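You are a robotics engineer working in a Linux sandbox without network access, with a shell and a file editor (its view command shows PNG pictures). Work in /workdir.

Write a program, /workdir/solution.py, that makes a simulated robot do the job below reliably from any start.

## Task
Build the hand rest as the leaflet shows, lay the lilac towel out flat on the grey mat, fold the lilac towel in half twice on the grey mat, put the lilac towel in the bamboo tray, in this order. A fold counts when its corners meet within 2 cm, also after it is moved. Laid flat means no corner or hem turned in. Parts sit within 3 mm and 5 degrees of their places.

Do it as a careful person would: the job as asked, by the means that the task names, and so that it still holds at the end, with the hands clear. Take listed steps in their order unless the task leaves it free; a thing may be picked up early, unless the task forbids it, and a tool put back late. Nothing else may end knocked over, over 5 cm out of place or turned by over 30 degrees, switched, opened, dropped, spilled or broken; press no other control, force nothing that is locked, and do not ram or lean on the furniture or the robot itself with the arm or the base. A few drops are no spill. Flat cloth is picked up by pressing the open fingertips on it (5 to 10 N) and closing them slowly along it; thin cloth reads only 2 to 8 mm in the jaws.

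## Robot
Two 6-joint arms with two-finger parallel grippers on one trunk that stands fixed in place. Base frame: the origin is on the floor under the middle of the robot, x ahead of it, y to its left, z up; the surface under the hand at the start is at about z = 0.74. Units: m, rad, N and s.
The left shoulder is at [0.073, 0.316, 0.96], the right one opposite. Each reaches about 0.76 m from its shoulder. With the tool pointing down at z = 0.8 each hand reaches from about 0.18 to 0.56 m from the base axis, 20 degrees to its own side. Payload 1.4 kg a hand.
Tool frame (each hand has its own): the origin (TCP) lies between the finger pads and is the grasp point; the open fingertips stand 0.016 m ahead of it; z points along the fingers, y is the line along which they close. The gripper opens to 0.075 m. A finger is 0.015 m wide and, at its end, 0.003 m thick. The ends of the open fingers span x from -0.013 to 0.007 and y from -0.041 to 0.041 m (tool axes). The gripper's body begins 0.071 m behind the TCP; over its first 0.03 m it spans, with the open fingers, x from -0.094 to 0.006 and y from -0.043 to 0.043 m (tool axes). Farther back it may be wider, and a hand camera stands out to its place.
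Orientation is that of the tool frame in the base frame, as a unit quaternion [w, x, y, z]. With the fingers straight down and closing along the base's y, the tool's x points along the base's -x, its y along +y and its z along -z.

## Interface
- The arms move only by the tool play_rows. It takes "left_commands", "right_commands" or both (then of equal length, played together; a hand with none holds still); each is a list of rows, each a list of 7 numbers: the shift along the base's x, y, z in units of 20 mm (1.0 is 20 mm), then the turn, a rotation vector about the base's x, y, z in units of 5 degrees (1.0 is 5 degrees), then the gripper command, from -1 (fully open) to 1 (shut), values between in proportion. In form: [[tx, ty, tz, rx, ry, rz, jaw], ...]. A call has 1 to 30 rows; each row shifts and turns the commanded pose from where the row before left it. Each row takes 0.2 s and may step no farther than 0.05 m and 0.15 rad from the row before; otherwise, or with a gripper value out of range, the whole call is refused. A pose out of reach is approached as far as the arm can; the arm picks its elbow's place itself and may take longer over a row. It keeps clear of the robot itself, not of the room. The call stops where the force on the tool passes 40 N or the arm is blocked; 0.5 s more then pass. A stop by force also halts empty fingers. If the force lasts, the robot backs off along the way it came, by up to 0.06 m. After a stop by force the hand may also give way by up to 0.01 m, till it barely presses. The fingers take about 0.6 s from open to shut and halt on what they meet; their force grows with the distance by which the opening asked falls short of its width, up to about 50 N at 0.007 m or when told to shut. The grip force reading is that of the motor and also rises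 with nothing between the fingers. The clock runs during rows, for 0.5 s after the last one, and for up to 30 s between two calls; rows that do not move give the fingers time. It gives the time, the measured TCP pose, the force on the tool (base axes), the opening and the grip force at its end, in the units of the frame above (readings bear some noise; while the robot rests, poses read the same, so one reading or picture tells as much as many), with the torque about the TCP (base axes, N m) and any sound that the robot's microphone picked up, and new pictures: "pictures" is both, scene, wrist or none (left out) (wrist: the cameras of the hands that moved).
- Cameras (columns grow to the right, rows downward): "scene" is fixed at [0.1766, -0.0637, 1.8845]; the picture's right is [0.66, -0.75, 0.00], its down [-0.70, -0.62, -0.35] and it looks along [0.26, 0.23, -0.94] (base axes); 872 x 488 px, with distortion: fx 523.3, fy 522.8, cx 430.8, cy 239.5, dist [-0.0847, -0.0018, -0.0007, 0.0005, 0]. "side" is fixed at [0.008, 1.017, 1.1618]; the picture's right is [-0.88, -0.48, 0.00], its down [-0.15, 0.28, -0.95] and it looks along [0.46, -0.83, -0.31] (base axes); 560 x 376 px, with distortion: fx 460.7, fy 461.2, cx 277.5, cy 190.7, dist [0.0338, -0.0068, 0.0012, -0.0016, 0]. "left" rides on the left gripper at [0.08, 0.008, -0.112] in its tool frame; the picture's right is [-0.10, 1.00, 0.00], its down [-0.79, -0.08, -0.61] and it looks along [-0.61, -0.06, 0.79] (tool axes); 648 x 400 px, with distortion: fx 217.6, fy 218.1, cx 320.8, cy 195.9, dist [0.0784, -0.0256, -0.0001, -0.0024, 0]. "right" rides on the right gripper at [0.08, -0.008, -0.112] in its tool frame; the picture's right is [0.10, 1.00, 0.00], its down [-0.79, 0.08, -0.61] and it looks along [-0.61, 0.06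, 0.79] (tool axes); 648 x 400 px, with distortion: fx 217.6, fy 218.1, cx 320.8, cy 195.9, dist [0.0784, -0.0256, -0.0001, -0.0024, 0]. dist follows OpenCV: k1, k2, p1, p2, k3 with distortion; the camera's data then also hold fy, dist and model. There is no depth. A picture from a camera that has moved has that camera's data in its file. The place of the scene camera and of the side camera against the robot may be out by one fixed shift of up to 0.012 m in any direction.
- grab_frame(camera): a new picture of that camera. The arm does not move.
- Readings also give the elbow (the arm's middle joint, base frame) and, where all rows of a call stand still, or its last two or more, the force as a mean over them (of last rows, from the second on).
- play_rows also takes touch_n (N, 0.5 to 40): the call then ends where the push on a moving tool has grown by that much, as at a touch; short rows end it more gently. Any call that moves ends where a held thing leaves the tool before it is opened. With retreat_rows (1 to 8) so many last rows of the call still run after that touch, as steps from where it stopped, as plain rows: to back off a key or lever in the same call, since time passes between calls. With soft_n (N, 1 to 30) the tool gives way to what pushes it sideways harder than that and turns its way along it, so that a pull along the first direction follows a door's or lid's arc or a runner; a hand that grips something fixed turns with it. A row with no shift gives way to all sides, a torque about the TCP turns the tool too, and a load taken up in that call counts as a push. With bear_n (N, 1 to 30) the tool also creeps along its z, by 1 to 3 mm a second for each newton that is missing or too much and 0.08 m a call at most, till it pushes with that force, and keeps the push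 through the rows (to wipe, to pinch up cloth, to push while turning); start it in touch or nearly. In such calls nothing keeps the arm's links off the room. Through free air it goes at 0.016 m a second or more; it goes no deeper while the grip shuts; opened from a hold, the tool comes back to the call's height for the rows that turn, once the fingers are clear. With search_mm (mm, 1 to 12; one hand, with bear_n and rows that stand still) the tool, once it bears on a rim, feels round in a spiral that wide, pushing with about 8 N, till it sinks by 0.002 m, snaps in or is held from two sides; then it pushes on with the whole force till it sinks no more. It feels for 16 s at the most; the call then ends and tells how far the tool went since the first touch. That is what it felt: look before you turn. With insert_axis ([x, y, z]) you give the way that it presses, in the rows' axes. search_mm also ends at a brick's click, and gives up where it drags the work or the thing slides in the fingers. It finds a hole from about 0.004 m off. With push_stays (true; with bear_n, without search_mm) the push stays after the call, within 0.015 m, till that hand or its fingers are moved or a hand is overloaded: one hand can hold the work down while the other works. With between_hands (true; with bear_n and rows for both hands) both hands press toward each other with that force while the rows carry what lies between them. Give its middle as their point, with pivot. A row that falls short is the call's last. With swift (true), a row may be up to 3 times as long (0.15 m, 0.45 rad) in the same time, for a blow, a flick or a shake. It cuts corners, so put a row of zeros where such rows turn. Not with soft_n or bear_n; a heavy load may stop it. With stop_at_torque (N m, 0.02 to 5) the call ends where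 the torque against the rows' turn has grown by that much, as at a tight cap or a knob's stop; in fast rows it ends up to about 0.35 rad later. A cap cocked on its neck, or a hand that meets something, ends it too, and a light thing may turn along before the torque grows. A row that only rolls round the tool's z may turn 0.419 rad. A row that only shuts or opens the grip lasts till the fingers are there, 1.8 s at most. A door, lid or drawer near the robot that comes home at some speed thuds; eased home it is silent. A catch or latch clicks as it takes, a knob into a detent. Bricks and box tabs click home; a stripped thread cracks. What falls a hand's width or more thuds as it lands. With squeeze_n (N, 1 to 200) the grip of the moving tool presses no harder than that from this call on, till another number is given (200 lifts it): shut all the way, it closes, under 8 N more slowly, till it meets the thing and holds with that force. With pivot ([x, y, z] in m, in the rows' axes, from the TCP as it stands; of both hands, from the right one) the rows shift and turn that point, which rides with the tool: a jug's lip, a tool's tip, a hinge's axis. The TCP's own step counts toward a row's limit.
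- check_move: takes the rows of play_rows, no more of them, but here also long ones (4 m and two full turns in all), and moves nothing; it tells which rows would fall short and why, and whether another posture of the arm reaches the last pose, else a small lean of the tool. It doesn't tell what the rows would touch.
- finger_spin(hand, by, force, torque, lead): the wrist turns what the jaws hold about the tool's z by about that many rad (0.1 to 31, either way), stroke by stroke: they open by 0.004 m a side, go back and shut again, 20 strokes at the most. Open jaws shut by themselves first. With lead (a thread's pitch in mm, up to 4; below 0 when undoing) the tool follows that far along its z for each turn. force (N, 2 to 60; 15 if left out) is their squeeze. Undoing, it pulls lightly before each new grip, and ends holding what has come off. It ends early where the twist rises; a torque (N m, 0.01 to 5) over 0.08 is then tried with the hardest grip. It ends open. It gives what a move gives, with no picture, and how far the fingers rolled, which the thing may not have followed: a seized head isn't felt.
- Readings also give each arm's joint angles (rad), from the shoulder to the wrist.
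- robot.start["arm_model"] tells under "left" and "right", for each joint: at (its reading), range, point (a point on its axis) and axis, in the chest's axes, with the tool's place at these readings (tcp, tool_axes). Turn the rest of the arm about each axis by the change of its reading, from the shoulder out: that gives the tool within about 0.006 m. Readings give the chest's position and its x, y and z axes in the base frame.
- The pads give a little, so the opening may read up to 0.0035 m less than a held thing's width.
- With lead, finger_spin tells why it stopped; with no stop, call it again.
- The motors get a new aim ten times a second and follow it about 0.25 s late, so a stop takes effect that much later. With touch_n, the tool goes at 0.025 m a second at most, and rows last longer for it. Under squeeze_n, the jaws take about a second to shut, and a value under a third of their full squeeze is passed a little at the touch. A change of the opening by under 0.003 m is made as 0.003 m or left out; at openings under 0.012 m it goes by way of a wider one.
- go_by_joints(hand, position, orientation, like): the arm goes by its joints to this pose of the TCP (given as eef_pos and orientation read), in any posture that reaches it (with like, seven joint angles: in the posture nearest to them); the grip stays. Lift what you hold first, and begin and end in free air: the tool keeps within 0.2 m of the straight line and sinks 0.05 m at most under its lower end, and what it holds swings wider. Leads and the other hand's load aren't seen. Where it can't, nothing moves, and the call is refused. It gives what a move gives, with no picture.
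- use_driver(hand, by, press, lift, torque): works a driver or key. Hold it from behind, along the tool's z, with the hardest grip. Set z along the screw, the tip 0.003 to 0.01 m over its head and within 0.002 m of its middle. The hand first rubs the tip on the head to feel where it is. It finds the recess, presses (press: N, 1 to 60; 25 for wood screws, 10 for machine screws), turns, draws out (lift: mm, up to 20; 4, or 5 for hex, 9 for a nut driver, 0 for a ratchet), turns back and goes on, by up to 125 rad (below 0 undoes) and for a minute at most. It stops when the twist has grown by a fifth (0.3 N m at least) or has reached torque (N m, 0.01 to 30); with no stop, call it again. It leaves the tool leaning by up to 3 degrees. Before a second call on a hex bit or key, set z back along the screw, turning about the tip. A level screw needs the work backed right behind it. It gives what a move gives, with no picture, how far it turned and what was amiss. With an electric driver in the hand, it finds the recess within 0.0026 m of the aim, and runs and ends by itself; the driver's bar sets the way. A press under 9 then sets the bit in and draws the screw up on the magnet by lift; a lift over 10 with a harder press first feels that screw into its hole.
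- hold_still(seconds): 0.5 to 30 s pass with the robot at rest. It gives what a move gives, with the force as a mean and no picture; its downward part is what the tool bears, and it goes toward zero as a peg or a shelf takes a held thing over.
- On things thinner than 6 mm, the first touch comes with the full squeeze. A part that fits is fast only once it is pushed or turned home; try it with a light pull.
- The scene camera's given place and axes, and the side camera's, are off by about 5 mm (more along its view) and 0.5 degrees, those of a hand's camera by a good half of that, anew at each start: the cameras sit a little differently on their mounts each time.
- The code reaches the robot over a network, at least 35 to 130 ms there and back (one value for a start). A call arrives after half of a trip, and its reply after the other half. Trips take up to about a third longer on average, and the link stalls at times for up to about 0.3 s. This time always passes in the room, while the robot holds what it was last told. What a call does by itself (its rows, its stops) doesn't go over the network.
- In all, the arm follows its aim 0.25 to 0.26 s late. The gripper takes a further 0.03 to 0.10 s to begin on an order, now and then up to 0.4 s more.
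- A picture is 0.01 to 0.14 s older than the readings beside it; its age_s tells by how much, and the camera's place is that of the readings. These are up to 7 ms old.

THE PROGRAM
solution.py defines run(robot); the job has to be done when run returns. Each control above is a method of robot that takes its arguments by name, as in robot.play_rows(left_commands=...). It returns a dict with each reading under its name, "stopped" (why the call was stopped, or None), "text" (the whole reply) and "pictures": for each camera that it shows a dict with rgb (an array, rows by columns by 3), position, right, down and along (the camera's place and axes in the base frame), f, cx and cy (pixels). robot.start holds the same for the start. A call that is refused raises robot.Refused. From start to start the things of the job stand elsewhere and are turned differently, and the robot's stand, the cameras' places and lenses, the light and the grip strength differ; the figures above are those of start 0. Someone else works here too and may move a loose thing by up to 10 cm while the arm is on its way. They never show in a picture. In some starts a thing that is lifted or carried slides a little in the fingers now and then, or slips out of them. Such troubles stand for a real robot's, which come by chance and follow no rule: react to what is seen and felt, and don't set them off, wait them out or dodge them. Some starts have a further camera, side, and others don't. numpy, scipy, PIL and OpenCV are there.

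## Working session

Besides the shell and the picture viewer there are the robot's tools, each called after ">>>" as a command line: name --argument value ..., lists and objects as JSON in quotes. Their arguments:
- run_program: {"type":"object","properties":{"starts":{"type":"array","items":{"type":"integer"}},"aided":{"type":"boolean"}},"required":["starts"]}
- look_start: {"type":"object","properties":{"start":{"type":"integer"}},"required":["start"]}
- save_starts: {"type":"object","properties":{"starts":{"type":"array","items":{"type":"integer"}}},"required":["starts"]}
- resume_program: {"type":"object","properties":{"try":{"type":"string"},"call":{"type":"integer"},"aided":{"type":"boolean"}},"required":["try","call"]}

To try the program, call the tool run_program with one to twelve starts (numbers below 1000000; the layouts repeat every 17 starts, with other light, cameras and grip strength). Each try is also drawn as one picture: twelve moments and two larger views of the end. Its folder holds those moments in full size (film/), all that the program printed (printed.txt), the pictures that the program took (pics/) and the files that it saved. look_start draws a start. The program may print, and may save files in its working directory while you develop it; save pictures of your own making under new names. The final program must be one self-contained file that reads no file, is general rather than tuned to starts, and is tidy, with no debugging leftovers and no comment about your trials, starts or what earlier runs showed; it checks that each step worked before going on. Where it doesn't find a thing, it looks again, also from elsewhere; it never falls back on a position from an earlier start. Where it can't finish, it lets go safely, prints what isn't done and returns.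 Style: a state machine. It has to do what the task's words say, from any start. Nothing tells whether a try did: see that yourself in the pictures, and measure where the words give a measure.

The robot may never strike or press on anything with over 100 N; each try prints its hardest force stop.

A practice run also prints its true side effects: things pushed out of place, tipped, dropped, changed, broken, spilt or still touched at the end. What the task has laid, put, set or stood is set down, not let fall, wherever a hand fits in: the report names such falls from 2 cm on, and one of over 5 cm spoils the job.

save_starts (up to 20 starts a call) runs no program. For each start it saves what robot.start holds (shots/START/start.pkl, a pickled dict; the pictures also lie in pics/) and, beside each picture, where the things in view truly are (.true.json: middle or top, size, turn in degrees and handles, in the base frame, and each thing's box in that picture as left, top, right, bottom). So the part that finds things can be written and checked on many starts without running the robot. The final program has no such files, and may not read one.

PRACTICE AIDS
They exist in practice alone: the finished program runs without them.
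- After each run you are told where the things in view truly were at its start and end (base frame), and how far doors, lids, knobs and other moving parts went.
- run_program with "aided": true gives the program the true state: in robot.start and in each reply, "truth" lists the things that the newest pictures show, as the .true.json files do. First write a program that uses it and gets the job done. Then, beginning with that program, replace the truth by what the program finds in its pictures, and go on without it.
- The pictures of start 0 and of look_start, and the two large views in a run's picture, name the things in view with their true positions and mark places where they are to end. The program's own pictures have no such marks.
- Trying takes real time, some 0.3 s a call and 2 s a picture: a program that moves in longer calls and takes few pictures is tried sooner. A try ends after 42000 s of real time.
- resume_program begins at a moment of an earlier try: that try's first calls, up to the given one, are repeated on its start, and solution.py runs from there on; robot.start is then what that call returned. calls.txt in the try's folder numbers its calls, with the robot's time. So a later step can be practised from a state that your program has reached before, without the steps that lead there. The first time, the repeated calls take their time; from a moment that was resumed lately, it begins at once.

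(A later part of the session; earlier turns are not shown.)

```bash
cd /workdir && cat src/20_camera.py src/30_rig.py
```

```text
# ---------------------------------------------------------------------------------------------
# Pictures
# ---------------------------------------------------------------------------------------------

class View:
    """A picture with the place, axes and lens of the camera that took it."""

    def __init__(self, image, position, axes, lens, hidden=None, grey=None):
        self.image, self.position, self.axes, self.lens, self.grey = image, position, axes, lens, grey
        self.hidden = np.zeros(image.shape[:2], bool) if hidden is None else hidden

    @classmethod
    def of(cls, picture):
        left, _, right = np.linalg.svd(np.array([picture["right"], picture["down"], picture["along"]], float).T)
        matrix = np.array([[picture["f"], 0, picture["cx"]], [0, picture.get("fy", picture["f"]), picture["cy"]],
                           [0, 0, 1]], float)
        lens = matrix, np.array(picture.get("dist", np.zeros(5)), float)
        return cls(np.asarray(picture["rgb"], np.float32), np.array(picture["position"], float), left @ right, lens)

    def standing(self, position, axes):
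        return View(self.image, position, axes, self.lens, self.hidden, self.grey)

    def nudged(self, change):
        """The same picture from a pose shifted and turned in the camera's own axes."""
        return self.standing(self.position + self.axes @ change[:3], self.axes @ turn(change[3:6]))

    def pixels(self, points):
        local = (np.asarray(points, float) - self.position) @ self.axes
        depth = np.maximum(local[..., 2], 1e-3)
        x, y = local[..., 0] / depth, local[..., 1] / depth
        matrix, (k1, k2, p1, p2, k3) = self.lens
        r2 = np.minimum(x * x + y * y, 3.0)
        gain = 1 + r2 * (k1 + r2 * (k2 + r2 * k3))
        u = x * gain + 2 * p1 * x * y + p2 * (r2 + 2 * np.minimum(x * x, 3.0))
        v = y * gain + 2 * p2 * x * y + p1 * (r2 + 2 * np.minimum(y * y, 3.0))
        return np.stack([u * matrix[0, 0] + matrix[0, 2], v * matrix[1, 1] + matrix[1, 2]], -1)

    def rays(self, pixels):
        flat = cv2.undistortPointsIter(np.asarray(pixels, float).reshape(-1, 1, 2), *self.lens, None, None,
                                       (3, 30, 1e-6)).reshape(-1, 2)
        return unit(np.c_[flat, np.ones(len(flat))] @ self.axes.T)

    def on_level(self, pixels, z):
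        rays = self.rays(pixels)
        return self.position + rays * ((z - self.position[2]) / np.minimum(rays[:, 2], -1e-3))[:, None]

    def shows(self, pixels, border=2):
        """Which of the pixels lie in the picture and not behind the robot."""
        height, width = self.hidden.shape
        u, v = pixels[..., 0], pixels[..., 1]
        inside = (u >= border) & (u <= width - 1 - border) & (v >= border) & (v <= height - 1 - border)
        return inside & ~self.hidden[np.clip(v, 0, height - 1).astype(int), np.clip(u, 0, width - 1).astype(int)]


def sample(image, pixels):
    """The image's values at these (column, row) places."""
    if image.ndim == 3:
        return np.stack([sample(image[..., c], pixels) for c in range(image.shape[2])], -1)
    return ndimage.map_coordinates(image, [pixels[..., 1], pixels[..., 0]], order=1, mode="nearest")


def blur(image, sigma):
    return cv2.GaussianBlur(np.asarray(image, np.float32), (0, 0), sigma)


def disc(radius):
    size = 2 * int(round(radius)) + 1
    return cv2.getStructuringElement(cv2.MORPH_ELLIPSE, (size, size))


def grown(mask, radius):
    """The mask widened, or for a negative radius narrowed, by so many cells."""
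    change = cv2.dilate if radius > 0 else cv2.erode
    return change(mask.astype(np.uint8), disc(abs(radius))) > 0


def largest(mask):
    """The mask's largest connected patch."""
    labels, count = ndimage.label(mask)
    return labels == 1 + np.bincount(labels.ravel())[1:].argmax() if count else mask


def outline_in(view, points, outward, along):
    """The pixels of an outline's points and its outward normals there."""
    pixels = view.pixels(points)
    tangent = unit(view.pixels(points + 1e-4 * along) - pixels)
    normals = np.stack([tangent[..., 1], -tangent[..., 0]], -1)
    out = view.pixels(points + 1e-4 * outward) - pixels
    return pixels, normals * np.where((normals * out).sum(-1) < 0, -1.0, 1.0)[..., None]


def steepest_rise(signal, pixels, normals, reach):
    """Where along each normal the signal rises most steeply, and by how much a pixel."""
    steps = np.arange(-reach - 1.5, reach + 1.6, 0.5)
    profile = sample(signal, pixels[:, None] + normals[:, None] * steps[:, None])
    slope = (profile[:, 4:] - profile[:, :-4]) / 2
    best = 1 + np.argmax(slope[:, 1:-1], 1)
    before, peak, after = (slope[np.arange(len(slope)), best + k] for k in (-1, 0, 1))
    is_peak = (peak >= before) & (peak >= after)
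    shift = steps[best + 2] + 0.25 * np.clip((before - after) / np.minimum(before - 2 * peak + after, -1e-9), -1, 1)
    return pixels + normals * shift[:, None], np.where(is_peak, peak, 0.0)


def fit_outlines(outlines, guess, spread, reaches, least_rise):
    """Fits parameters so that a model's outlines fall on rising edges.

    outlines(parameters) lists (view, signal, points, outward, along) for each part of the outline.
    Gives the parameters and the share of the visible outline that lies on an edge."""
    guess, spread = np.asarray(guess, float), np.asarray(spread, float)
    change, share = np.zeros(len(guess)), 0.0
    for reach in reaches:
        found, shown = [], 0
        for view, signal, points, outward, along in outlines(guess + change * spread):
            pixels, normals = outline_in(view, points, outward, along)
            edges, rise = steepest_rise(signal, pixels, normals, reach)
            seen = view.shows(pixels)
            shown += seen.sum()
            keep = seen & view.shows(edges) & (rise > least_rise)
            found.append((keep, edges[keep], normals[keep]))

        def misses(x):
            return np.concatenate([((part[0].pixels(part[2][keep]) - edges) * normals).sum(1)
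                                   for part, (keep, edges, normals) in zip(outlines(guess + x * spread), found)])

        change = robust_step(misses, change, max(0.4, reach / 5), 0.7)
        share = np.sum(np.abs(misses(change)) < 1.2) / max(shown, 20)
    return guess + change * spread, share


def robust_step(misses, start, scale, pull):
    """Parameters near the start that take up the misses; strays weigh little, and all are pulled toward zero."""
    base, step = misses(start), np.zeros(len(start))
    slopes = np.array([misses(start + nudge) - base for nudge in 1e-3 * np.eye(len(start))]).T / 1e-3
    for _ in range(20):
        weighted = slopes.T / (1 + ((base + slopes @ step) / scale) ** 2)
        step = -np.linalg.solve(weighted @ slopes + pull ** 2 * np.eye(len(start)), weighted @ base + pull ** 2 * start)
    return start + step
# ---------------------------------------------------------------------------------------------
# The arms
# ---------------------------------------------------------------------------------------------

# Edges of the open left gripper as its camera sees them (tool frame, mm), clockwise in the picture.
GRIPPER_EDGES = 1e-3 * np.array([
    [-35.0, -61.9, -62.1, 6.4, -62.4, -61.8], [6.4, -60.1, -51.0, 6.2, -45.5, -15.3],
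    [6.0, -44.3, -10.6, 5.9, -40.8, 9.2], [-10.5, -37.6, 9.4, -58.4, -37.5, -60.5],
    [-1.8, -17.8, -70.3, -1.8, -0.5, -70.3], [6.1, 7.3, -64.0, 6.1, 24.1, -63.9],
    [-42.8, 37.6, -37.8, -10.7, 37.5, 13.2], [5.8, 40.7, 7.7, 5.7, 44.2, -11.2],
    [5.8, 45.7, -15.8, 5.6, 58.8, -46.7], [6.3, 61.9, -68.9, -24.8, 62.4, -68.6]]).reshape(-1, 2, 3)
# Corners of a finger from its pad outward, and of the gripper's body (tool frame).
FINGER = 1e-3 * np.array([[6, 0, 16], [-10, 0, 16], [6, 3, 16], [-10, 3, 16], [6, 24, -51], [6, 25, -69],
                          [6, 0, -69], [-70, 0, -69], [-70, 25, -69]])
GRIPPER_BODY = 1e-3 * np.array(list(itertools.product((7, -94), (-45, 45), (-63, -105, -160))))

# How far an arm may be from its readings: joint zeros, base shift, base tilt, two link lengths, sag.
ARM_SPREAD = np.r_[np.radians([0.8, 1.5, 1.5, 2.5, 1.5, 2.5]), 0.015, 0.015, 0.004, np.radians([0.8, 1.0]),
                   0.0025, 0.0025, np.radians([0.02, 0.04, 0.15, 0.2])]
SAG = np.radians([0.0, 0.03, 0.04, 0.5, 0.7, 0.0])
MOUNT_SPREAD = np.array([0.003, 0.003, 0.006, 0.005, 0.005, 0.005])


@functools.cache
def hand_shape(opening):
    """Points on the outside of the fingers, the gripper's body and the camera (tool frame)."""
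    fingers = [[x, side * (opening / 2 + out * (0.003 + 0.022 * up)), TIP - 0.085 * up]
               for up in np.linspace(0, 1, 7) for x in np.linspace(-0.011 - 0.058 * up, 0.007, 2 + round(4 * up))
               for side in (-1, 1) for out in (0, 1)]
    body = itertools.product(np.linspace(-0.094, 0.006, 6), np.linspace(-0.065, 0.065, 7), [-0.071])
    camera = itertools.product((0.065, 0.098), (-0.02, 0.02), (-0.1, -0.125))
    return np.vstack([fingers, list(body), list(camera)])


def tip_pose(point, axes):
    """The tool pose that has the fingertips at the point."""
    return Solid(point - TIP * axes[:, 2], axes)


def read_pose(reply, side):
    w, x, y, z = reply[side + "_orientation"]
    return np.array(reply[side + "_eef_pos"], float), Rotation.from_quat([x, y, z, w]).as_matrix()


class Posture:
    """A tool pose as the motors read it; tells where things on the hand truly are."""

    def __init__(self, side, position, axes):
        self.side = side
        self.q = inverse(side, position, axes)[0]
        self.load = gravity_torques(side, self.q)
        self.read = forward(side, self.q)

    def truly(self, errors, position, axes):
        q = self.q + errors[:6] + self.load * (SAG + np.r_[0.0, errors[13:17], 0.0])
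        points, _, tool = arm_frames(self.side, q)
        tcp = points[5] + tool @ WRIST_TO_TCP + errors[11:13] @ unit(np.diff(points[1:4], axis=0))
        tilt = turn([errors[9], errors[10], 0.0])
        tcp = SHOULDER[self.side] + errors[6:9] + tilt @ (tcp - SHOULDER[self.side])
        change = tilt @ tool @ self.read[1].T
        return tcp + change @ (position - self.read[0]), change @ axes


class Hand:
    """One arm: its calibration and its latest readings, as true poses."""

    def __init__(self, rig, side):
        self.rig, self.side = rig, side
        self.errors = np.zeros(len(ARM_SPREAD))
        self.mount = np.zeros(6)
        self.opening = OPEN

    def true_pose(self, position, axes):
        return Posture(self.side, position, axes).truly(self.errors, position, axes)

    def read_for(self, position, axes):
        """The reading at which the tool truly has this pose."""
        guess = position, axes
        for _ in range(3):
            there = self.true_pose(*guess)
            guess = guess[0] + position - there[0], axes @ there[1].T @ guess[1]
        return guess

    @property
    def pose(self):
        return Solid(*self.true_pose(*read_pose(self.rig.reply, self.side)))

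    @property
    def position(self):
        return self.pose[0]

    @property
    def axes(self):
        return self.pose[1]

    @property
    def fingertips(self):
        position, axes = self.pose
        return position + TIP * axes[:, 2]

    @property
    def width(self):
        return float(self.rig.reply[self.side + "_width"])

    @property
    def holds(self):
        return self.opening == 0.0 and self.width > 0.001

    def reaches(self, position, axes, margin=0.1):
        """Whether the arm gets to this pose within its joints' ranges and clear of the robot's own stand."""
        position = position - self.errors[6:9]
        q, span = inverse(self.side, position, axes)
        q -= self.errors[:6]
        if span > 0.502 or np.any(q < JOINT_LOW + margin) or np.any(q > JOINT_HIGH - margin):
            return False
        points = position + hand_shape(0.05) @ axes.T
        in_stand = np.all(np.c_[points[:, 0], np.abs(points[:, 1]), points[:, 2]] < STAND, axis=1)
        return not in_stand.any() and np.linalg.norm((points - SHOULDER[self.side])[:, :2], axis=1).min() > 0.075

    def leant(self, tips, axes, tilt):
        """The tool pose with the fingertips at a point, leant outward from these axes."""
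        return tip_pose(tips, turn(-tilt * bearing(azimuth(self.side, tips) + np.pi / 2)) @ axes)

    def least_tilt(self, tips, axes):
        """How far the tool must lean outward from these axes for the fingertips to reach the point."""
        return next((tilt for tilt in np.arange(0, 1.3, 0.025) if self.reaches(*self.leant(tips, axes, tilt))), np.inf)

    def route(self, points, orientations):
        """Poses with the fingertips at the points, each leant outward as far as it and its neighbours need."""
        tilts = [self.least_tilt(*step) for step in zip(points, orientations)]
        if np.inf in tilts:
            raise Trouble("the way is out of the %s hand's reach" % self.side)
        return [self.leant(*step) for step in zip(points, orientations, ndimage.maximum_filter1d(tilts, 3))]

    def corrected(self, view, reply):
        """A picture of this hand's camera with its true pose, and with the gripper blanked out."""
        position, axes = read_pose(reply, self.side)
        view = view.nudged(self.mount)
        hidden = np.zeros(view.hidden.shape, np.uint8)
        finger = FINGER + reply[self.side + "_width"] / 2 * Y
        for part in (finger, finger * [1, -1, 1], GRIPPER_BODY):
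            pixels = np.clip(view.pixels(position + part @ axes.T), -2000, 2000)
            cv2.fillConvexPoly(hidden, cv2.convexHull(pixels.round().astype(np.int32)), 1)
        view = view.standing(*Posture(self.side, position, axes).truly(self.errors, view.position, view.axes))
        view.hidden = grown(hidden, 3)
        return view

    def look(self):
        return self.corrected(self.rig.grab(self.side), self.rig.reply)

    def move(self, position, axes=None, **options):
        """Goes there in a straight line."""
        return self.rig.follow({self.side: [(position, self.axes if axes is None else axes)]}, **options)

    def settle(self, position, axes, within=0.0008):
        """Goes there and takes up what the soft joints leave over."""
        for _ in range(4):
            stopped = self.move(position, axes, speed=0.12, rest=1)
            if stopped or norm(self.position - position) < within:
                return stopped
        return None

    def over(self, position, axes):
        """The way up from a pose to where the hand clears everything, drawn in as far as the arm's reach asks."""
        way = [(position, axes)]
        for z in np.linspace(position[2], TRAVEL_Z, 4)[1:] if position[2] < TRAVEL_Z - 0.01 else []:
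            position = at_height(position, z)
            while not self.reaches(position, axes, 0.05) and norm((position - SHOULDER[self.side])[:2]) > 0.36:
                position = position - 0.005 * bearing(azimuth(self.side, position))
            way.append((position, axes))
        return way

    def way_to(self, position, axes):
        """Up, across and down to the pose."""
        up, down = self.over(*self.pose), self.over(position, axes)[::-1]
        return up[1:] + self.swing(*down[0], up[-1]) + down[1:]

    def travel(self, position, axes):
        if self.rig.follow({self.side: self.way_to(position, axes)}):
            raise Trouble("the %s hand was stopped on its way" % self.side)

    def swing(self, position, axes, start=None):
        """The way there that turns each joint evenly."""
        start, end = inverse(self.side, *(start or self.pose))[0], inverse(self.side, position, axes)[0]
        count = 1 + int(np.abs(end - start).max() / 0.25)
        return [forward(self.side, start + (end - start) * k / count) for k in range(1, count)] + [(position, axes)]

    def grip(self, opening, rows=1, **options):
        """Takes the jaws to this opening over so many rows."""
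        steps = np.linspace(max(self.opening, self.width) if opening < self.opening else self.width, opening, rows + 1)
        self.opening = opening
        return self.rig.play({self.side: [row_for(0 * X, 0 * X, w) for w in steps[1:]]}, **options)


def row_for(shift, spin, opening):
    """One row of play_rows from a shift (m), a rotation vector (rad) and the jaws' opening (m)."""
    return np.r_[shift / 0.02, spin / np.radians(5), np.clip(1 - 2 * opening / OPEN, -1, 1)].tolist()


class Rig:
    """The robot, moved and seen through its calibration."""

    def __init__(self, robot):
        self.robot, self.reply = robot, robot.start
        self.hands = {side: Hand(self, side) for side in SIDES}
        self.left, self.right = self.hands["left"], self.hands["right"]
        self.scene_change = np.zeros(6)
        self.greys = {}

    def grab(self, camera):
        view = View.of(self.robot.grab_frame(camera=camera)["pictures"][camera])
        view.grey = self.greys.get(camera)
        return view

    def scene(self):
        return self.grab("scene").nudged(self.scene_change)

    def play(self, rows, **options):
        """Plays rows for one hand or both; gives the reason if that stopped early."""
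        count = len(next(iter(rows.values())))
        size = int(np.ceil(count / np.ceil(count / 30)))
        for first in range(0, count, size):
            part = {side + "_commands": some[first:first + size] for side, some in rows.items()}
            self.reply = self.robot.play_rows(**part, **options)
            if self.reply["stopped"]:
                return self.reply["stopped"]
            if "out of reach" in self.reply["text"]:
                return "out of reach"
        return None

    def follow(self, routes, speed=0.22, rest=0, **options):
        """Moves the hands together through their lists of poses, then rests for some rows."""
        legs = max(len(route) for route in routes.values())
        now = {side: read_pose(self.reply, side) for side in routes}
        rows = {side: [] for side in routes}
        for leg in range(legs):
            steps = {}
            for side, route in routes.items():
                goal = self.hands[side].read_for(*route[min(leg, len(route) - 1)])
                steps[side] = goal[0] - now[side][0], turn_between(now[side][1], goal[1])
                now[side] = goal
            count = 1 + int(max(max(norm(shift) / (0.2 * speed), norm(spin) / 0.14) for shift, spin in steps.values()))
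            for side, (shift, spin) in steps.items():
                rows[side] += [row_for(shift / count, spin / count, self.hands[side].opening)] * count
        for side in routes:
            rows[side] += [row_for(0 * X, 0 * X, self.hands[side].opening)] * rest
        return self.play(rows, **options)

    def park(self, *hands):
        """Swings the hands up and out to their sides, clear of the table and of the scene camera's view."""
        for _ in range(3):
            places = {hand: (PARK * [1, SIGN[hand.side], 1], tool_axes(1.3 * SIGN[hand.side]))
                      for hand in hands or self.hands.values()}
            routes = {hand.side: hand.way_to(*place) for hand, place in places.items()
                      if norm(hand.position - place[0]) > 0.04}
            if not routes or not self.follow(routes):
                return
```

```bash
cd /workdir && cat src/50_towel_sight.py src/60_towel.py
```

```text
# ---------------------------------------------------------------------------------------------
# Seeing the towel and the tray
# ---------------------------------------------------------------------------------------------

Corner = collections.namedtuple("Corner", "tip inward angle score place")


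class Outline:
    """The towel's outline on the table, run through anticlockwise in even steps."""

    STEP = 0.002

    def __init__(self, chart, mask, unknown, z):
        contour = max(cv2.findContours(mask.astype(np.uint8), cv2.RETR_EXTERNAL, cv2.CHAIN_APPROX_NONE)[0], key=len)
        cells = contour[::-1 if cv2.contourArea(contour, True) < 0 else 1, 0]
        points = ndimage.gaussian_filter1d(chart.place(cells), 1.5, axis=0, mode="wrap")
        run = np.r_[0.0, np.cumsum(np.linalg.norm(np.diff(points, axis=0), axis=1))]
        even = np.arange(0, run[-1], self.STEP)
        self.points = np.stack([np.interp(even, run, points[:, 0]), np.interp(even, run, points[:, 1]),
                                np.full(len(even), z)], 1)
        self.seen = np.interp(even, run, grown(unknown, 3)[cells[:, 1], cells[:, 0]]) == 0
        self.area = cv2.contourArea(self.points[:, :2].astype(np.float32))
        self.middle = at_height(chart.points[mask].mean(0), z)

    @classmethod
    def find(cls, view, chart, z=CLOTH_Z):
        """The largest lilac patch in this part of the picture, or None."""
        tint = tints(view)
        drawn, shown = chart.drawn(view, z, np.dstack([tint[..., :2].min(2), tint[..., 0] - tint[..., 1], tint[..., 2]]))
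        lilac, reddish, bright = np.moveaxis(drawn, 2, 0)
        likely = shown & (lilac > 0.1) & (reddish < 0.25) & (bright > -0.5)
        core = largest(grown(likely, -0.004 / chart.cell))
        if core.sum() * chart.cell ** 2 < 6e-4:
            return None
        mask = shown & (lilac > 0.55 * np.median(lilac[core])) & (reddish < 0.3)
        mask &= bright > np.median(bright[core]) - 1.0
        mask = grown(grown(ndimage.binary_fill_holes(mask), -1), 1)
        labels = ndimage.label(mask)[0]
        unknown = ~shown
        unknown[[0, -1]] = unknown[:, [0, -1]] = True
        return cls(chart, labels == np.bincount(labels[core]).argmax(), unknown, z)

    def stretch(self, first, last):
        return np.arange(first, last) % len(self.points)

    def corner_at(self, index, span):
        """How the outline would be read as two straight hems that meet here."""
        lines, crooked = [], 0.0
        for sign in (1, -1):
            some = (index + sign * np.arange(3, round(span / self.STEP))) % len(self.points)
            some = some[np.cumprod(self.seen[some]) > 0]
            if len(some) < 7:
                return None
            middle = self.points[some].mean(0)
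            _, spread, axes = np.linalg.svd(self.points[some] - middle, full_matrices=False)
            lines.append((middle, axes[0] * np.sign(axes[0] @ (middle - self.points[index]))))
            crooked += spread[1] / np.sqrt(len(some))
        (ahead, onward), (behind, backward) = lines
        angle = np.arctan2(np.cross(onward, backward)[2], onward @ backward)
        if not 0.5 < angle < 2.4:
            return None
        tip = crossing(ahead, onward, behind, backward)
        blunt = np.linalg.norm(self.points - tip, axis=1).min()
        misfit = ((angle - np.pi / 2) / 0.4) ** 2 + (blunt / 0.008) ** 2 + (crooked / 0.002) ** 2
        inward = unit(onward + backward)
        return Corner(tip + inward * max(0.0, blunt - 0.003), inward, angle, 1 / (1 + misfit), index)

    def corners(self, span=0.04):
        """The pointed places of the outline in their order, each scored as a corner of the cloth."""
        ahead, behind = (unit(np.roll(self.points, shift, 0) - self.points) for shift in (-7, 7))
        bend = np.pi - np.arctan2(np.cross(ahead, behind)[:, 2], (ahead * behind).sum(1)) % (2 * np.pi)
        peaks = np.flatnonzero((bend == ndimage.maximum_filter1d(bend, 21, mode="wrap")) & (bend > 0.55) & self.seen)
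        return [corner for corner in (self.corner_at(index, span) for index in peaks) if corner]

    def between(self, first, second):
        """The length of the outline from one corner on to another."""
        return (second.place - first.place) % len(self.points) * self.STEP

    def frame(self):
        """The four-sided figure that fits the outline: near right, far right, far left and near left corner."""
        box = cv2.boxPoints(cv2.minAreaRect(self.points[:, :2].astype(np.float32)))
        box = np.array(sorted((at_height(point, self.middle[2]) for point in box),
                              key=lambda point: heading(point - at_height(box.mean(0), 0))))
        sides = []
        for start, end in zip(box, np.roll(box, -1, 0)):
            local = Solid.level((start + end) / 2, heading(end - start))
            along, inward, _ = local.own(self.points).T
            near = (np.abs(along) < 0.4 * norm(end - start)) & (inward < 0.03)
            slope, offset = np.polyfit(along[near], inward[near], 1) if near.sum() > 15 else (0.0, 0.0)
            sides.append((local.points(offset * Y), local.axes @ unit([1.0, slope, 0.0])))
        return np.array([crossing(*sides[k - 1], *sides[k]) for k in range(4)])

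    def is_rectangle(self, depth, width, within):
        """Whether the towel lies as a rectangle of this size, squarely before the robot."""
        frame = self.frame()
        sides = np.linalg.norm(frame - np.roll(frame, -1, 0), axis=1)
        strays = [abs(cv2.pointPolygonTest(frame[:, :2].astype(np.float32), point[:2].tolist(), True))
                  for point in self.points]
        LOG("rectangle", sides, np.max(strays), heading(frame[1] - frame[0]))
        return (np.all(np.abs(sides - [depth, width] * 2) < within) and max(strays) < within
                and abs(heading(frame[1] + frame[2] - frame[0] - frame[3])) < 0.25)

    def frame_corners(self):
        """For each corner of the frame, the corner of the cloth that lies there, or None."""
        corners = self.corners()
        return [max((corner for corner in corners if norm(corner.tip - point) < 0.015),
                    key=lambda corner: corner.score, default=None) for point in self.frame()]

    def beyond(self, solid, size):
        """How far the outline stands out over a level rectangle."""
        return float((np.abs(solid.own(self.points)[:, :2]) - np.array(size[:2]) / 2).max())


def find_tray(view, mat):
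    """The bamboo tray, which is yellower than the table round it; None if it doesn't show."""
    chart = Chart(mat[:2] + [-0.22, -0.65], mat[:2] + [0.42, 0.2], 0.003)
    red, blue, _ = np.moveaxis(chart.drawn(view, TABLE_Z + TRAY[2] - 0.004, tints(view))[0], 2, 0)
    wood = (blue < -0.15) & (red < 0.36)
    yellower = ramp(np.median(blue[wood]) - blue, 0.02, 0.09) * wood if wood.any() else 0 * blue
    score, middle, yaw = chart.best_rectangle(yellower, TRAY, 0.018, np.radians(np.arange(-44, 46, 2)))
    LOG("tray", score, middle, yaw)
    return Solid.level(at_height(middle, TABLE_Z + TRAY[2] / 2), yaw) if score > 0.4 else None


def rim_of(tray):
    """The tray's four walls as boxes."""
    walls = [tray.spun(k * np.pi / 2) for k in range(4)]
    return [(Solid(wall.points((TRAY[0] - TRAY_WALL) / 2 * X), wall.axes), np.r_[TRAY_WALL, TRAY[1:]]) for wall in walls]
# ---------------------------------------------------------------------------------------------
# Handling the towel
# ---------------------------------------------------------------------------------------------

Pinch = collections.namedtuple("Pinch", "hand point inward width yaw tilt")

PINCH_DEPTHS = (0.024, 0.030, 0.036)
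PRESS = 7.0


def tip_pose(point, axes):
    """The tool pose that has the fingertips at the point."""
    return point - TIP * axes[:, 2], axes


def holds_cloth(hand):
    return hand.opening == 0.0 and hand.width > 0.001


def plan_pinch(hand, corner, depth=PINCH_DEPTHS[0], others=(), near_yaw=None):
    """The best way to stand one finger so deep inside the corner and the other just outside; None if none."""
    point, width = at_height(corner.tip + depth * corner.inward, MAT_Z), depth + 0.008
    radial, best = azimuth(hand.side, point), (np.inf, None)
    for yaw in radial + np.arange(-1.9, 1.91, 0.05):
        askew = wrap(yaw - heading(corner.inward) - np.pi / 2, np.pi)
        if abs(askew) > 0.6 or (near_yaw is not None and abs(wrap(yaw - near_yaw)) > 0.9):
            continue
        inward = turn(askew * UP) @ corner.inward
        middle = point - inward * width / 2
        tilt = hand.least_tilt([middle + TIP * UP, middle + 0.065 * UP], yaw, most=0.65, toward=yaw)
        if tilt is not None:
            camera = middle - 0.11 * bearing(yaw)
            cost = tilt + 1.5 * abs(askew) + 0.05 * abs(yaw - radial)
            cost += sum(5 * max(0.0, 0.22 - norm((camera - other)[:2])) for other in others)
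            best = min(best, (cost, Pinch(hand, point, inward, width, yaw, tilt)), key=lambda b: b[0])
    return best[1]


def pinch_up(rig, pinches, thick=0.002):
    """Presses the inner fingertip on cloth this thick and slides the outer one slowly up to it along the table."""
    def pose(pinch, opening, height=0.0):
        lean = turn(np.arcsin(min(0.74, thick / (opening + 0.003))) * np.cross(pinch.inward, UP))
        return tip_pose(pinch.point + height * UP - lean @ pinch.inward * opening / 2,
                        lean @ tool_axes(pinch.yaw, pinch.tilt))

    for pinch in pinches:
        pinch.hand.opening = pinch.width
    if rig.follow({p.hand.side: [pose(p, p.width, 0.045), pose(p, p.width, 0.018 + 2 * thick)] for p in pinches}):
        raise Trouble("a hand did not get down to the towel")
    for pinch in pinches:
        pinch.hand.move(*pose(pinch, pinch.width, -0.012), touch_n=4)
    rig.play({p.hand.side: [row_for(0 * X, 0 * X, p.width)] * 2 for p in pinches}, bear_n=PRESS)
    rows, least = {}, 0.005 + 0.6 * thick
    for pinch in pinches:
        openings = least + (pinch.width - least) * np.linspace(1, 0, 11) ** 1.4
        poses = [pinch.hand.read_for(*pose(pinch, opening)) for opening in openings]
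        rows[pinch.hand.side] = [row_for(after[0] - before[0], turn_between(before[1], after[1]), opening)
                                 for before, after, opening in zip(poses, poses[1:], openings[1:])]
        pinch.hand.opening = 0.0
    rig.play(rows, bear_n=PRESS)
    rig.play({p.hand.side: [row_for(0 * X, 0 * X, 0.0)] * 2 for p in pinches})


def let_go(rig, outward, sweep=0.018):
    """Opens the outer fingers and draws the hands up and away along their outward directions."""
    rows = {}
    for hand, away in outward.items():
        rows[hand.side] = [row_for(0.004 * away, 0 * X, w) for w in (0.012, 0.02, 0.028)]
        hand.opening = 0.028
    rig.play(rows)
    points = {}
    for hand, away in outward.items():
        points[hand] = hand.fingertips + [sweep * away + rise * UP for rise in (0.004, 0.04, 0.09)]
    carry(rig, points, {hand: tool_yaw(hand.axes) for hand in outward}, speed=0.12)


def close_look(hand, corner):
    """The corner as the hand's own camera sees it from above, or None if it isn't there."""
    outline = Outline.find(hand.look(), Chart.around(corner.tip, 0.075, 0.001))
    found = [c for c in (outline.corners(0.035) if outline else [])
             if norm(c.tip - corner.tip) < 0.03 and c.inward @ corner.inward > 0.5]
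    return max(found, key=lambda c: c.score * np.exp(-norm(c.tip - corner.tip) / 0.02), default=None)


def take_corners(rig, corners):
    """Pinches each hand's corner by its tip, a little deeper each time that it misses; gives the pinches."""
    corners, pinches = dict(corners), {}

    def plan(hand, depth):
        others = [corner.tip for other, corner in corners.items() if other is not hand]
        pinches[hand] = plan_pinch(hand, corners[hand], depth, others, pinches[hand].yaw if hand in pinches else None)
        if pinches[hand] is None:
            raise Trouble("a corner of the towel is out of reach")
        hand.opening = pinches[hand].width
        return pinches[hand]

    for depth in PINCH_DEPTHS:
        free = [hand for hand in corners if not holds_cloth(hand)]
        routes = {}
        for pinch in [plan(hand, depth) for hand in free]:
            routes[pinch.hand.side] = pinch.hand.swing(*pinch.hand.route([pinch.point + 0.1 * UP], pinch.yaw)[0])
        if rig.follow(routes):
            raise Trouble("the hands cannot stand over the towel's corners")
        for hand in free:
            corners[hand] = close_look(hand, corners[hand])
            if corners[hand] is None:
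                raise Trouble("a corner of the towel is not where it was")
        pinch_up(rig, [plan(hand, depth) for hand in free])
        rig.follow({hand.side: [(hand.position + 0.015 * UP, hand.axes)] for hand in free}, speed=0.05)
        rig.note("pinched")
        if all(holds_cloth(hand) for hand in corners):
            return [pinches[hand] for hand in corners]
    raise Trouble("a corner of the towel would not be pinched")


def carry(rig, points, yaws, speed=0.15):
    """Moves the fingertips of each hand through its points, with the tool's yaws given there."""
    routes = {}
    for hand in points:
        poses = hand.route(np.asarray(points[hand]) + TIP * UP, yaws[hand])
        routes[hand.side] = [tip_pose(point - TIP * UP, axes) for point, axes in poses]
    return rig.follow(routes, speed=speed)


def within_roll(hand, points, yaws):
    """The yaws, kept to what the wrist can do at these points."""
    radial = np.array([azimuth(hand.side, point) for point in points])
    return np.clip(yaws, radial - 1.8, radial + 1.8)


def drag_corner(rig, hand, corner, goal):
    """Pulls a corner of the towel across the table, so that the rest trails behind it and opens."""
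    pinch, = take_corners(rig, {hand: corner})
    start = hand.fingertips
    steps = np.linspace(0, 1, 9)[:, None]
    points = np.vstack([start + steps * (goal - start) + (0.03 + 0.04 * np.sin(np.pi * steps)) * UP, goal + 0.006 * UP])
    swing = wrap(heading(start - goal) - heading(pinch.inward))
    yaws = within_roll(hand, points, pinch.yaw + swing * np.minimum(1, np.linspace(0, 2, len(points))))
    carry(rig, {hand: points}, {hand: yaws})
    let_go(rig, {hand: turn((yaws[-1] - pinch.yaw) * UP) @ -pinch.inward})


def hem_yaws(pinch, hem, goal_hem, goal_inward):
    """The yaw that has the pinched corner lying untwisted when its hem and inside point the new ways."""
    tab = bearing(pinch.yaw) * np.sign(bearing(pinch.yaw) @ hem)
    goal_tab = np.cross(UP, goal_inward) * np.sign(np.cross(UP, goal_inward) @ goal_hem)
    return (pinch.yaw + wrap(heading(goal_hem) - heading(hem))
            + wrap(heading(goal_tab) - heading(goal_hem)) - wrap(heading(tab) - heading(hem)))


def hang_and_lay(rig, corners, middle):
    """Lifts the towel by two corners till it hangs free, and lays it down toward the robot round the middle."""
    pinches = take_corners(rig, corners)
    left, right = rig.left.fingertips, rig.right.fingertips
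    start = np.r_[(left + right) / 2 + 0.04 * UP, heading(left - right), norm(left - right)]
    span, near = TOWEL - 0.028, middle[0] - TOWEL / 2 + 0.014
    top = np.array([near + TOWEL + 0.06, middle[1], MAT_Z + TOWEL + 0.025, np.pi / 2, span])
    low = np.array([near + 0.03, middle[1], MAT_Z + 0.03, np.pi / 2, span])
    rise = start + np.linspace(0, 1, 8)[:, None] * (top - start)
    rise[:, 2] = start[2] + (top[2] - start[2]) * np.sin(np.linspace(0, np.pi / 2, 8))
    way = np.vstack([rise, np.linspace(top, low, 9)[1:], low - [0.03, 0, 0.025, 0, 0]])
    points, yaws, outward = {}, {}, {}
    for pinch in pinches:
        hand, sign = pinch.hand, SIGN[pinch.hand.side]
        points[hand] = np.array([step[:3] + sign * step[4] / 2 * bearing(step[3]) for step in way])
        outward[hand] = unit(sign * Y - X)
        last = hem_yaws(pinch, sign * unit(right - left), -sign * Y, -outward[hand])
        hanging = last + sign * np.pi / 4
        yaws[hand] = np.r_[np.linspace(pinch.yaw, hanging, 8), np.linspace(hanging, last, 9)]
        yaws[hand] = within_roll(hand, points[hand], sign * np.minimum(sign * yaws[hand], max(0.7, sign * pinch.yaw)))
    carry(rig, {h: points[h][:8] for h in points}, {h: yaws[h][:8] for h in points}, speed=0.18)
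    rig.note("hang")
    carry(rig, {h: points[h][8:] for h in points}, {h: yaws[h][8:] for h in points})
    rig.note("laid")
    let_go(rig, outward)


def fold_over(rig, pinches, targets, rise=0.11, short=0.014):
    """Carries each pinched corner in an arch onto its target."""
    steps = np.linspace(0, 1, 12)
    points, yaws, outward = {}, {}, {}
    for pinch in pinches:
        hand, target = pinch.hand, targets[pinch.hand]
        start, end = hand.fingertips, at_height(target.tip + 0.014 * target.inward, MAT_Z + 0.012)
        end -= short * unit(at_height(end - start, 0.0))
        points[hand] = (start + (0.5 - 0.5 * np.cos(np.pi * steps[:, None])) * (end - start)
                        + rise * np.sin(np.pi * steps[:, None]) * UP)[1:]
        hem = np.cross(UP, unit(end - start))
        hem *= np.sign(hem @ pinch.inward + 1e-9)
        yaws[hand] = within_roll(hand, points[hand], np.linspace(pinch.yaw, hem_yaws(pinch, hem, hem, target.inward), 11))
        outward[hand] = -target.inward
    carry(rig, points, yaws, speed=0.12)
    rig.note("folded")
    let_go(rig, outward)
```

```bash
cd /workdir && cat src/40_calib.py && sed -n 1,75p src/45_parts_sight.py
```

```text
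# ---------------------------------------------------------------------------------------------
# Calibration on the mat
# ---------------------------------------------------------------------------------------------

# Where a hand looks at the mat from: offset from its middle (for the left hand), yaw and tilt.
MAT_VIEWS = [(-0.08, 0.10, 0.24, 0.0, -0.3), (-0.08, -0.05, 0.12, -0.9, 0.0), (-0.12, 0.0, 0.20, -1.4, -0.2),
             (0.05, 0.12, 0.12, 0.0, 0.1), (0.05, 0.0, 0.14, 0.3, 0.45), (-0.05, 0.05, 0.12, 1.0, 0.0),
             (0.0, 0.15, 0.20, 1.4, -0.1), (-0.05, 0.15, 0.11, -0.4, -0.3), (-0.05, 0.36, 0.16, -1.6, 0.0),
             (-0.1, 0.42, 0.20, -1.9, -0.1)]
SCENE_SPREAD = np.array([0.008, 0.008, 0.015, 0.009, 0.009, 0.009])


class Chart:
    """A level patch of the base frame as a grid of cells; columns run along x, rows along y."""

    def __init__(self, low, high, cell):
        self.low, self.cell = np.array(low[:2], float), cell
        columns, rows = np.ceil((np.array(high[:2]) - self.low) / cell).astype(int)
        self.shape = rows, columns
        self.points = self.low + cell * np.stack(np.meshgrid(np.arange(columns), np.arange(rows)), -1)

    @classmethod
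    def around(cls, middle, half, cell):
        return cls(np.asarray(middle)[:2] - half, np.asarray(middle)[:2] + half, cell)

    def cells(self, points):
        return (np.asarray(points)[..., :2] - self.low) / self.cell

    def place(self, cells):
        return self.low + self.cell * np.asarray(cells, float)

    def under(self, points):
        """The cells within the convex hull of the points."""
        hull = cv2.convexHull(self.cells(points).round().astype(np.int32))
        return cv2.fillConvexPoly(np.zeros(self.shape, np.uint8), hull, 1) > 0

    def drawn(self, view, z, image=None):
        """The picture laid onto this patch at height z, and which cells it shows."""
        pixels = view.pixels(np.dstack([self.points, np.full(self.shape, z)])).astype(np.float32)
        image = view.image if image is None else image.astype(np.float32)
        drawn = cv2.remap(image, pixels[..., 0], pixels[..., 1], cv2.INTER_LINEAR, borderMode=cv2.BORDER_REPLICATE)
        return drawn, view.shows(pixels)

    def best_rectangle(self, signal, size, band, yaws):
        """Where the signal is highest just inside such a rectangle against just outside: score, place, yaw."""
        reach = int(norm(size[:2]) / 2 / self.cell + band / self.cell) + 2
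        grid = self.cell * np.stack(np.meshgrid(*[np.arange(-reach, reach + 1)] * 2), -1)
        best = -np.inf, None, None
        for yaw in yaws:
            beyond = (np.abs(grid @ turn(yaw * UP)[:2, :2]) - np.array(size[:2]) / 2).max(-1)
            inner, outer = (beyond < 0) & (beyond > -band), (beyond > 0) & (beyond < band)
            kernel = (inner / inner.sum() - outer / outer.sum()).astype(np.float32)
            score = cv2.filter2D(signal.astype(np.float32), -1, kernel, borderType=cv2.BORDER_REPLICATE)
            cell = np.unravel_index(np.argmax(score), score.shape)
            best = max(best, (float(score[cell]), self.points[cell], float(yaw)), key=lambda found: found[0])
        return best


def warmth(image):
    return (image[..., 0] - image[..., 2]) / (image[..., 0] + image[..., 2] + 10)


def mat_signal(view):
    """Rises from the grey mat to the wooden table."""
    image = blur(view.image, 1.0)
    return (image[..., 0] - image[..., 2]) / np.median(image[~view.hidden])


def flat_outline(size, pose, step):
    """Points, outward normals and tangents of a level rectangle."""
    points, outward = rectangle(size, step)
    outward = outward @ turn(pose[3] * UP).T
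    return placed(points, pose), outward, np.cross(UP, outward)


def find_mat(view):
    """The mat's pose in a scene picture and the camera's correction that goes with it, or None."""
    chart = Chart((0.05, -0.6), (0.95, 0.6), 0.005)
    image, _ = chart.drawn(view, MAT_Z, blur(view.image, 1.0))
    cool = -np.clip(warmth(image), -0.15, 0.3)
    _, middle, yaw = chart.best_rectangle(cool, MAT_SIZE, 0.02, np.radians(np.arange(-44, 46, 2)))
    signal = mat_signal(view)
    pose, _ = fit_outlines(lambda x: [(view, signal, *flat_outline(MAT_SIZE, x, 0.005))],
                           [*middle, MAT_Z, yaw], [0.02, 0.02, 1e-6, 0.05], (6, 4), 0.03)
    outline = flat_outline(MAT_SIZE, pose, 0.005)
    change, share = fit_outlines(lambda x: [(view.nudged(x), signal, *outline)], np.zeros(6), SCENE_SPREAD,
                                 (4, 2), 0.03)
    return (pose, change) if share > 0.55 else None


def fit_mount(side, shots):
    """How the hand's camera sits off its mount, from the gripper's outline in its pictures."""
    poses = [(read_pose(reply, side), view) for view, reply in shots]
    position = np.mean([axes.T @ (view.position - tcp) for (tcp, axes), view in poses], 0)
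    axes = Rotation.from_matrix([axes.T @ view.axes for (_, axes), view in poses]).mean().as_matrix()
    view = shots[0][0].standing(position, axes)
    signal = blur(np.log(10 + np.percentile([shot.image.mean(2) for shot, _ in shots], 75, axis=0)), 0.7)
    mirror = np.array([1.0, SIGN[side], 1.0])
    points = np.linspace(GRIPPER_EDGES[:, 0], GRIPPER_EDGES[:, 1], 12, axis=1).reshape(-1, 3) * mirror
    along = np.repeat(unit(GRIPPER_EDGES[:, 1] - GRIPPER_EDGES[:, 0]), 12, 0) * mirror
    outward = SIGN[side] * unit(np.cross(along, points - position))
    fits = [fit_outlines(lambda x: [(view.nudged(x), signal, points, outward, along)], [0, 0, depth, 0, 0, 0],
                         MOUNT_SPREAD, (20, 12, 8, 4, 2), 0.03) for depth in (0.0, -0.007, 0.007)]
    first = max(fits, key=lambda fit: fit[1])[0]
    return fit_outlines(lambda x: [(view.nudged(x), signal, points, outward, along)], first * [1, 1, 1, 0, 0, 0],
                        MOUNT_SPREAD, (4, 2), 0.03)


def mat_border(view, mat):
    """Pixels on edges that have the mat's grey on one side and the table's wood on the other."""
    inside = view.pixels(placed(np.dstack(np.meshgrid(*[np.linspace(-0.14, 0.14, 15)] * 2, 0.0)).reshape(-1, 3), mat))
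    inside = inside[view.shows(inside)]
    if len(inside) < 10:
        return np.zeros((0, 2))
    image = blur(view.image, 1.0)
    image /= np.median(sample(image, inside), 0) + 1
    signal = image[..., 0] - image[..., 2]
    slope = np.dstack([cv2.Sobel(signal, -1, 1, 0), cv2.Sobel(signal, -1, 0, 1)]) / 8
    pixels = np.argwhere(np.linalg.norm(slope, axis=2) > 0.05)[:, ::-1]
    normals = unit(slope[pixels[:, 1], pixels[:, 0]])
    edges, rise = steepest_rise(signal, pixels, normals, 1)
    grey, wood = sample(image, edges - 4 * normals), sample(image, edges + 4 * normals)
    keep = (rise > 0) & (np.linalg.norm(edges - pixels, axis=1) < 0.5) & view.shows(edges, 5)
    keep &= (np.abs(np.log(grey.mean(1) + 1e-3)) < 0.4) & (np.ptp(grey, axis=1) < 0.15 * grey.mean(1))
    keep &= (wood[:, 0] > 1.4 * wood[:, 2]) & (2 * wood[:, 1] > 0.97 * (wood[:, 0] + wood[:, 2]))
    keep &= wood.mean(1) > 1.05 * grey.mean(1)
    local = (view.on_level(edges, MAT_Z) - mat[:3]) @ turn(mat[3] * UP)
    keep &= np.abs((np.abs(local[:, :2]) - np.array(MAT_SIZE) / 2).max(1)) < 0.08
    return edges[keep]


def fit_arm(hand, shots, mat):
    """The arm's errors that put the mat's border where it belongs in all of its pictures, and the share that fits."""
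    corners = placed(np.array([[1, 1, 0], [-1, 1, 0], [-1, -1, 0], [1, -1, 0]]) * [*MAT_SIZE, 0] / 2, mat)
    parts = []
    for raw, reply in shots:
        border = mat_border(hand.corrected(raw, reply), mat)
        if len(border) > 30:
            view = raw.nudged(hand.mount)
            rays = view.rays(border[np.linspace(0, len(border) - 1, 150).astype(int)]) @ view.axes
            parts.append((Posture(hand.side, *read_pose(reply, hand.side)), view, rays))
    if len(parts) < 4:
        return hand.errors, 0.0

    def misses(x):
        out = []
        for posture, view, rays in parts:
            position, axes = posture.truly(x * ARM_SPREAD, view.position, view.axes)
            planes = unit(np.cross(corners - position, np.roll(corners, -1, 0) - position))
            out.append((rays @ axes.T @ planes.T).max(1) * view.lens[0][0, 0])
        return np.concatenate(out)

    x = hand.errors / ARM_SPREAD
    for scale in (12, 12, 4, 4, 1.5, 0.7, 0.7):
        x = robust_step(misses, x, scale, 3.0)
    return x * ARM_SPREAD, float(np.mean(np.abs(misses(x)) < 1.5))


def calibrate(hand, mat):
    """Looks at the mat from many postures, and learns how the arm and its camera truly stand."""
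    rig, sign, shots = hand.rig, SIGN[hand.side], []
    hand.opening = OPEN
    for dx, dy, dz, yaw, tilt in MAT_VIEWS:
        tips = mat[:3] + [dx, sign * dy, dz - TIP]
        axes = tool_axes(azimuth(hand.side, tips) + sign * yaw, tilt, azimuth(hand.side, tips))
        if tilt + hand.least_tilt(tips, axes) < 0.8:
            rig.follow({hand.side: hand.swing(*hand.route([tips], [axes])[0])})
            shots.append((rig.grab(hand.side), rig.reply))
    rig.park(hand)
    hand.mount, mount_share = fit_mount(hand.side, shots)
    hand.errors, arm_share = fit_arm(hand, shots, mat)
    rig.greys[hand.side] = mat_colour([hand.corrected(*shot) for shot in shots], mat)
    LOG("cal", hand.side, len(shots), mount_share, arm_share)
    return min(mount_share, arm_share) > 0.7
# ---------------------------------------------------------------------------------------------
# Seeing the parts of the hand rest
# ---------------------------------------------------------------------------------------------

def mat_colour(views, mat):
    """The colour that the grey mat has for one camera."""
    grid = placed(np.dstack(np.meshgrid(*[np.linspace(-0.16, 0.16, 21)] * 2, 0.0)).reshape(-1, 3), mat)
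    pixels = [view.pixels(grid) for view in views]
    return np.median(np.vstack([sample(view.image, p[view.shows(p)]) for view, p in zip(views, pixels)]), 0)


def tints(view, sigma=1.0):
    """Log red over green, log blue over green and log brightness, all against the mat's colour."""
    logs = np.log(blur(view.image, sigma) / view.grey + 0.03)
    return np.dstack([logs[..., 0] - logs[..., 1], logs[..., 2] - logs[..., 1], logs.mean(2)])


def ramp(values, low, high):
    return np.clip((values - low) / (high - low), 0.0, 1.0).astype(np.float32)


def colours(view):
    """How white, black, gold, pink and wooden each pixel is, from 0 to 1."""
    red, blue, bright = np.moveaxis(tints(view, 0.8), 2, 0)
    return {"white": ramp(blue - red, -0.42, -0.25) * ramp(bright, 0.1, 0.35) * ramp(red, 0.25, 0.15),
            "black": ramp(bright, -0.2, -1.0),
            "gold": ramp(-blue - red, 0.27, 0.45) * ramp(-blue, 0.5, 0.7),
            "pink": ramp(red + blue, 0.05, 0.35) * ramp(red - blue, 0.15, 0.3),
            "wood": ramp(np.abs(red - 0.19), 0.14, 0.09) * ramp(np.abs(blue + 0.37), 0.21, 0.15)}


def box_outline(view, solid, size, rounding):
    """The outline of a rounded box seen from above: upper edges, but lower ones under the sides that show."""
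    points, outward = rectangle(size[:2] - 3 * rounding * np.ones(2), 0.004)
    camera, along = solid.own(view.position), np.cross(UP, outward)
    points = points + 0.5 * rounding * outward
    shows = ((camera - points) * outward).sum(1) > rounding
    points[:, 2] = np.where(shows, -1, 1) * (size[2] / 2 - rounding)
    across = unit(np.cross(along, camera - points))
    return solid.points(points + rounding * across), across @ solid.axes.T, along @ solid.axes.T


def arc(angles):
    return np.stack([np.cos(angles), np.sin(angles), 0 * angles], -1)


def rim_outline(view, foot, hole):
    """The side of a hole's rim that is toward the camera."""
    outward = arc(heading(foot.own(view.position) - hole) + np.linspace(-1.2, 1.2, 16))
    return foot.points(hole + HOLE_RADIUS * outward), outward @ foot.axes.T, np.cross(UP, outward) @ foot.axes.T


def post_outline(view, post):
    """The outline of a post, which is long along its own z: two sides and two round ends."""
    camera = post.own(view.position)
    toward, side = heading(camera), np.arccos(min(1.0, POST_RADIUS / norm(camera[:2])))
    outward = arc(np.repeat([toward - side, toward + side], 14))
    points = [POST_RADIUS * outward + np.tile(np.linspace(-0.45, 0.45, 14), 2)[:, None] * POST_LENGTH * UP]
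    parts = [(outward, np.tile(UP, (28, 1)))]
    for end in (-1, 1):
        cap_shows = end * camera[2] > POST_LENGTH / 2
        outward = arc(toward + np.pi * cap_shows + np.linspace(-1.2, 1.2, 14))
        points.append((POST_RADIUS - POST_BEVEL) * outward + end * (POST_LENGTH / 2 - POST_BEVEL) * UP)
        parts.append((outward + end * UP, np.cross(UP, outward)))
    return (post.points(np.vstack(points)), *(np.vstack(part) @ post.axes.T for part in zip(*parts)))


# How far a part may be from a guess at its place: shift (m) and turn (rad).
ON_TABLE = np.array([0.006, 0.006, 0.0003, 0.002, 0.002, 0.05])
ROUGHLY = np.array([0.006, 0.006, 0.003, 0.005, 0.005, 0.05])
IN_HAND = np.array([0.004, 0.004, 0.0001, 0.004, 0.004, 0.03])


def fit_solid(outlines, guess, spread, reaches, least_rise):
    change, share = fit_outlines(lambda x: outlines(guess.nudged(x)), np.zeros(6), spread, reaches, least_rise)
```

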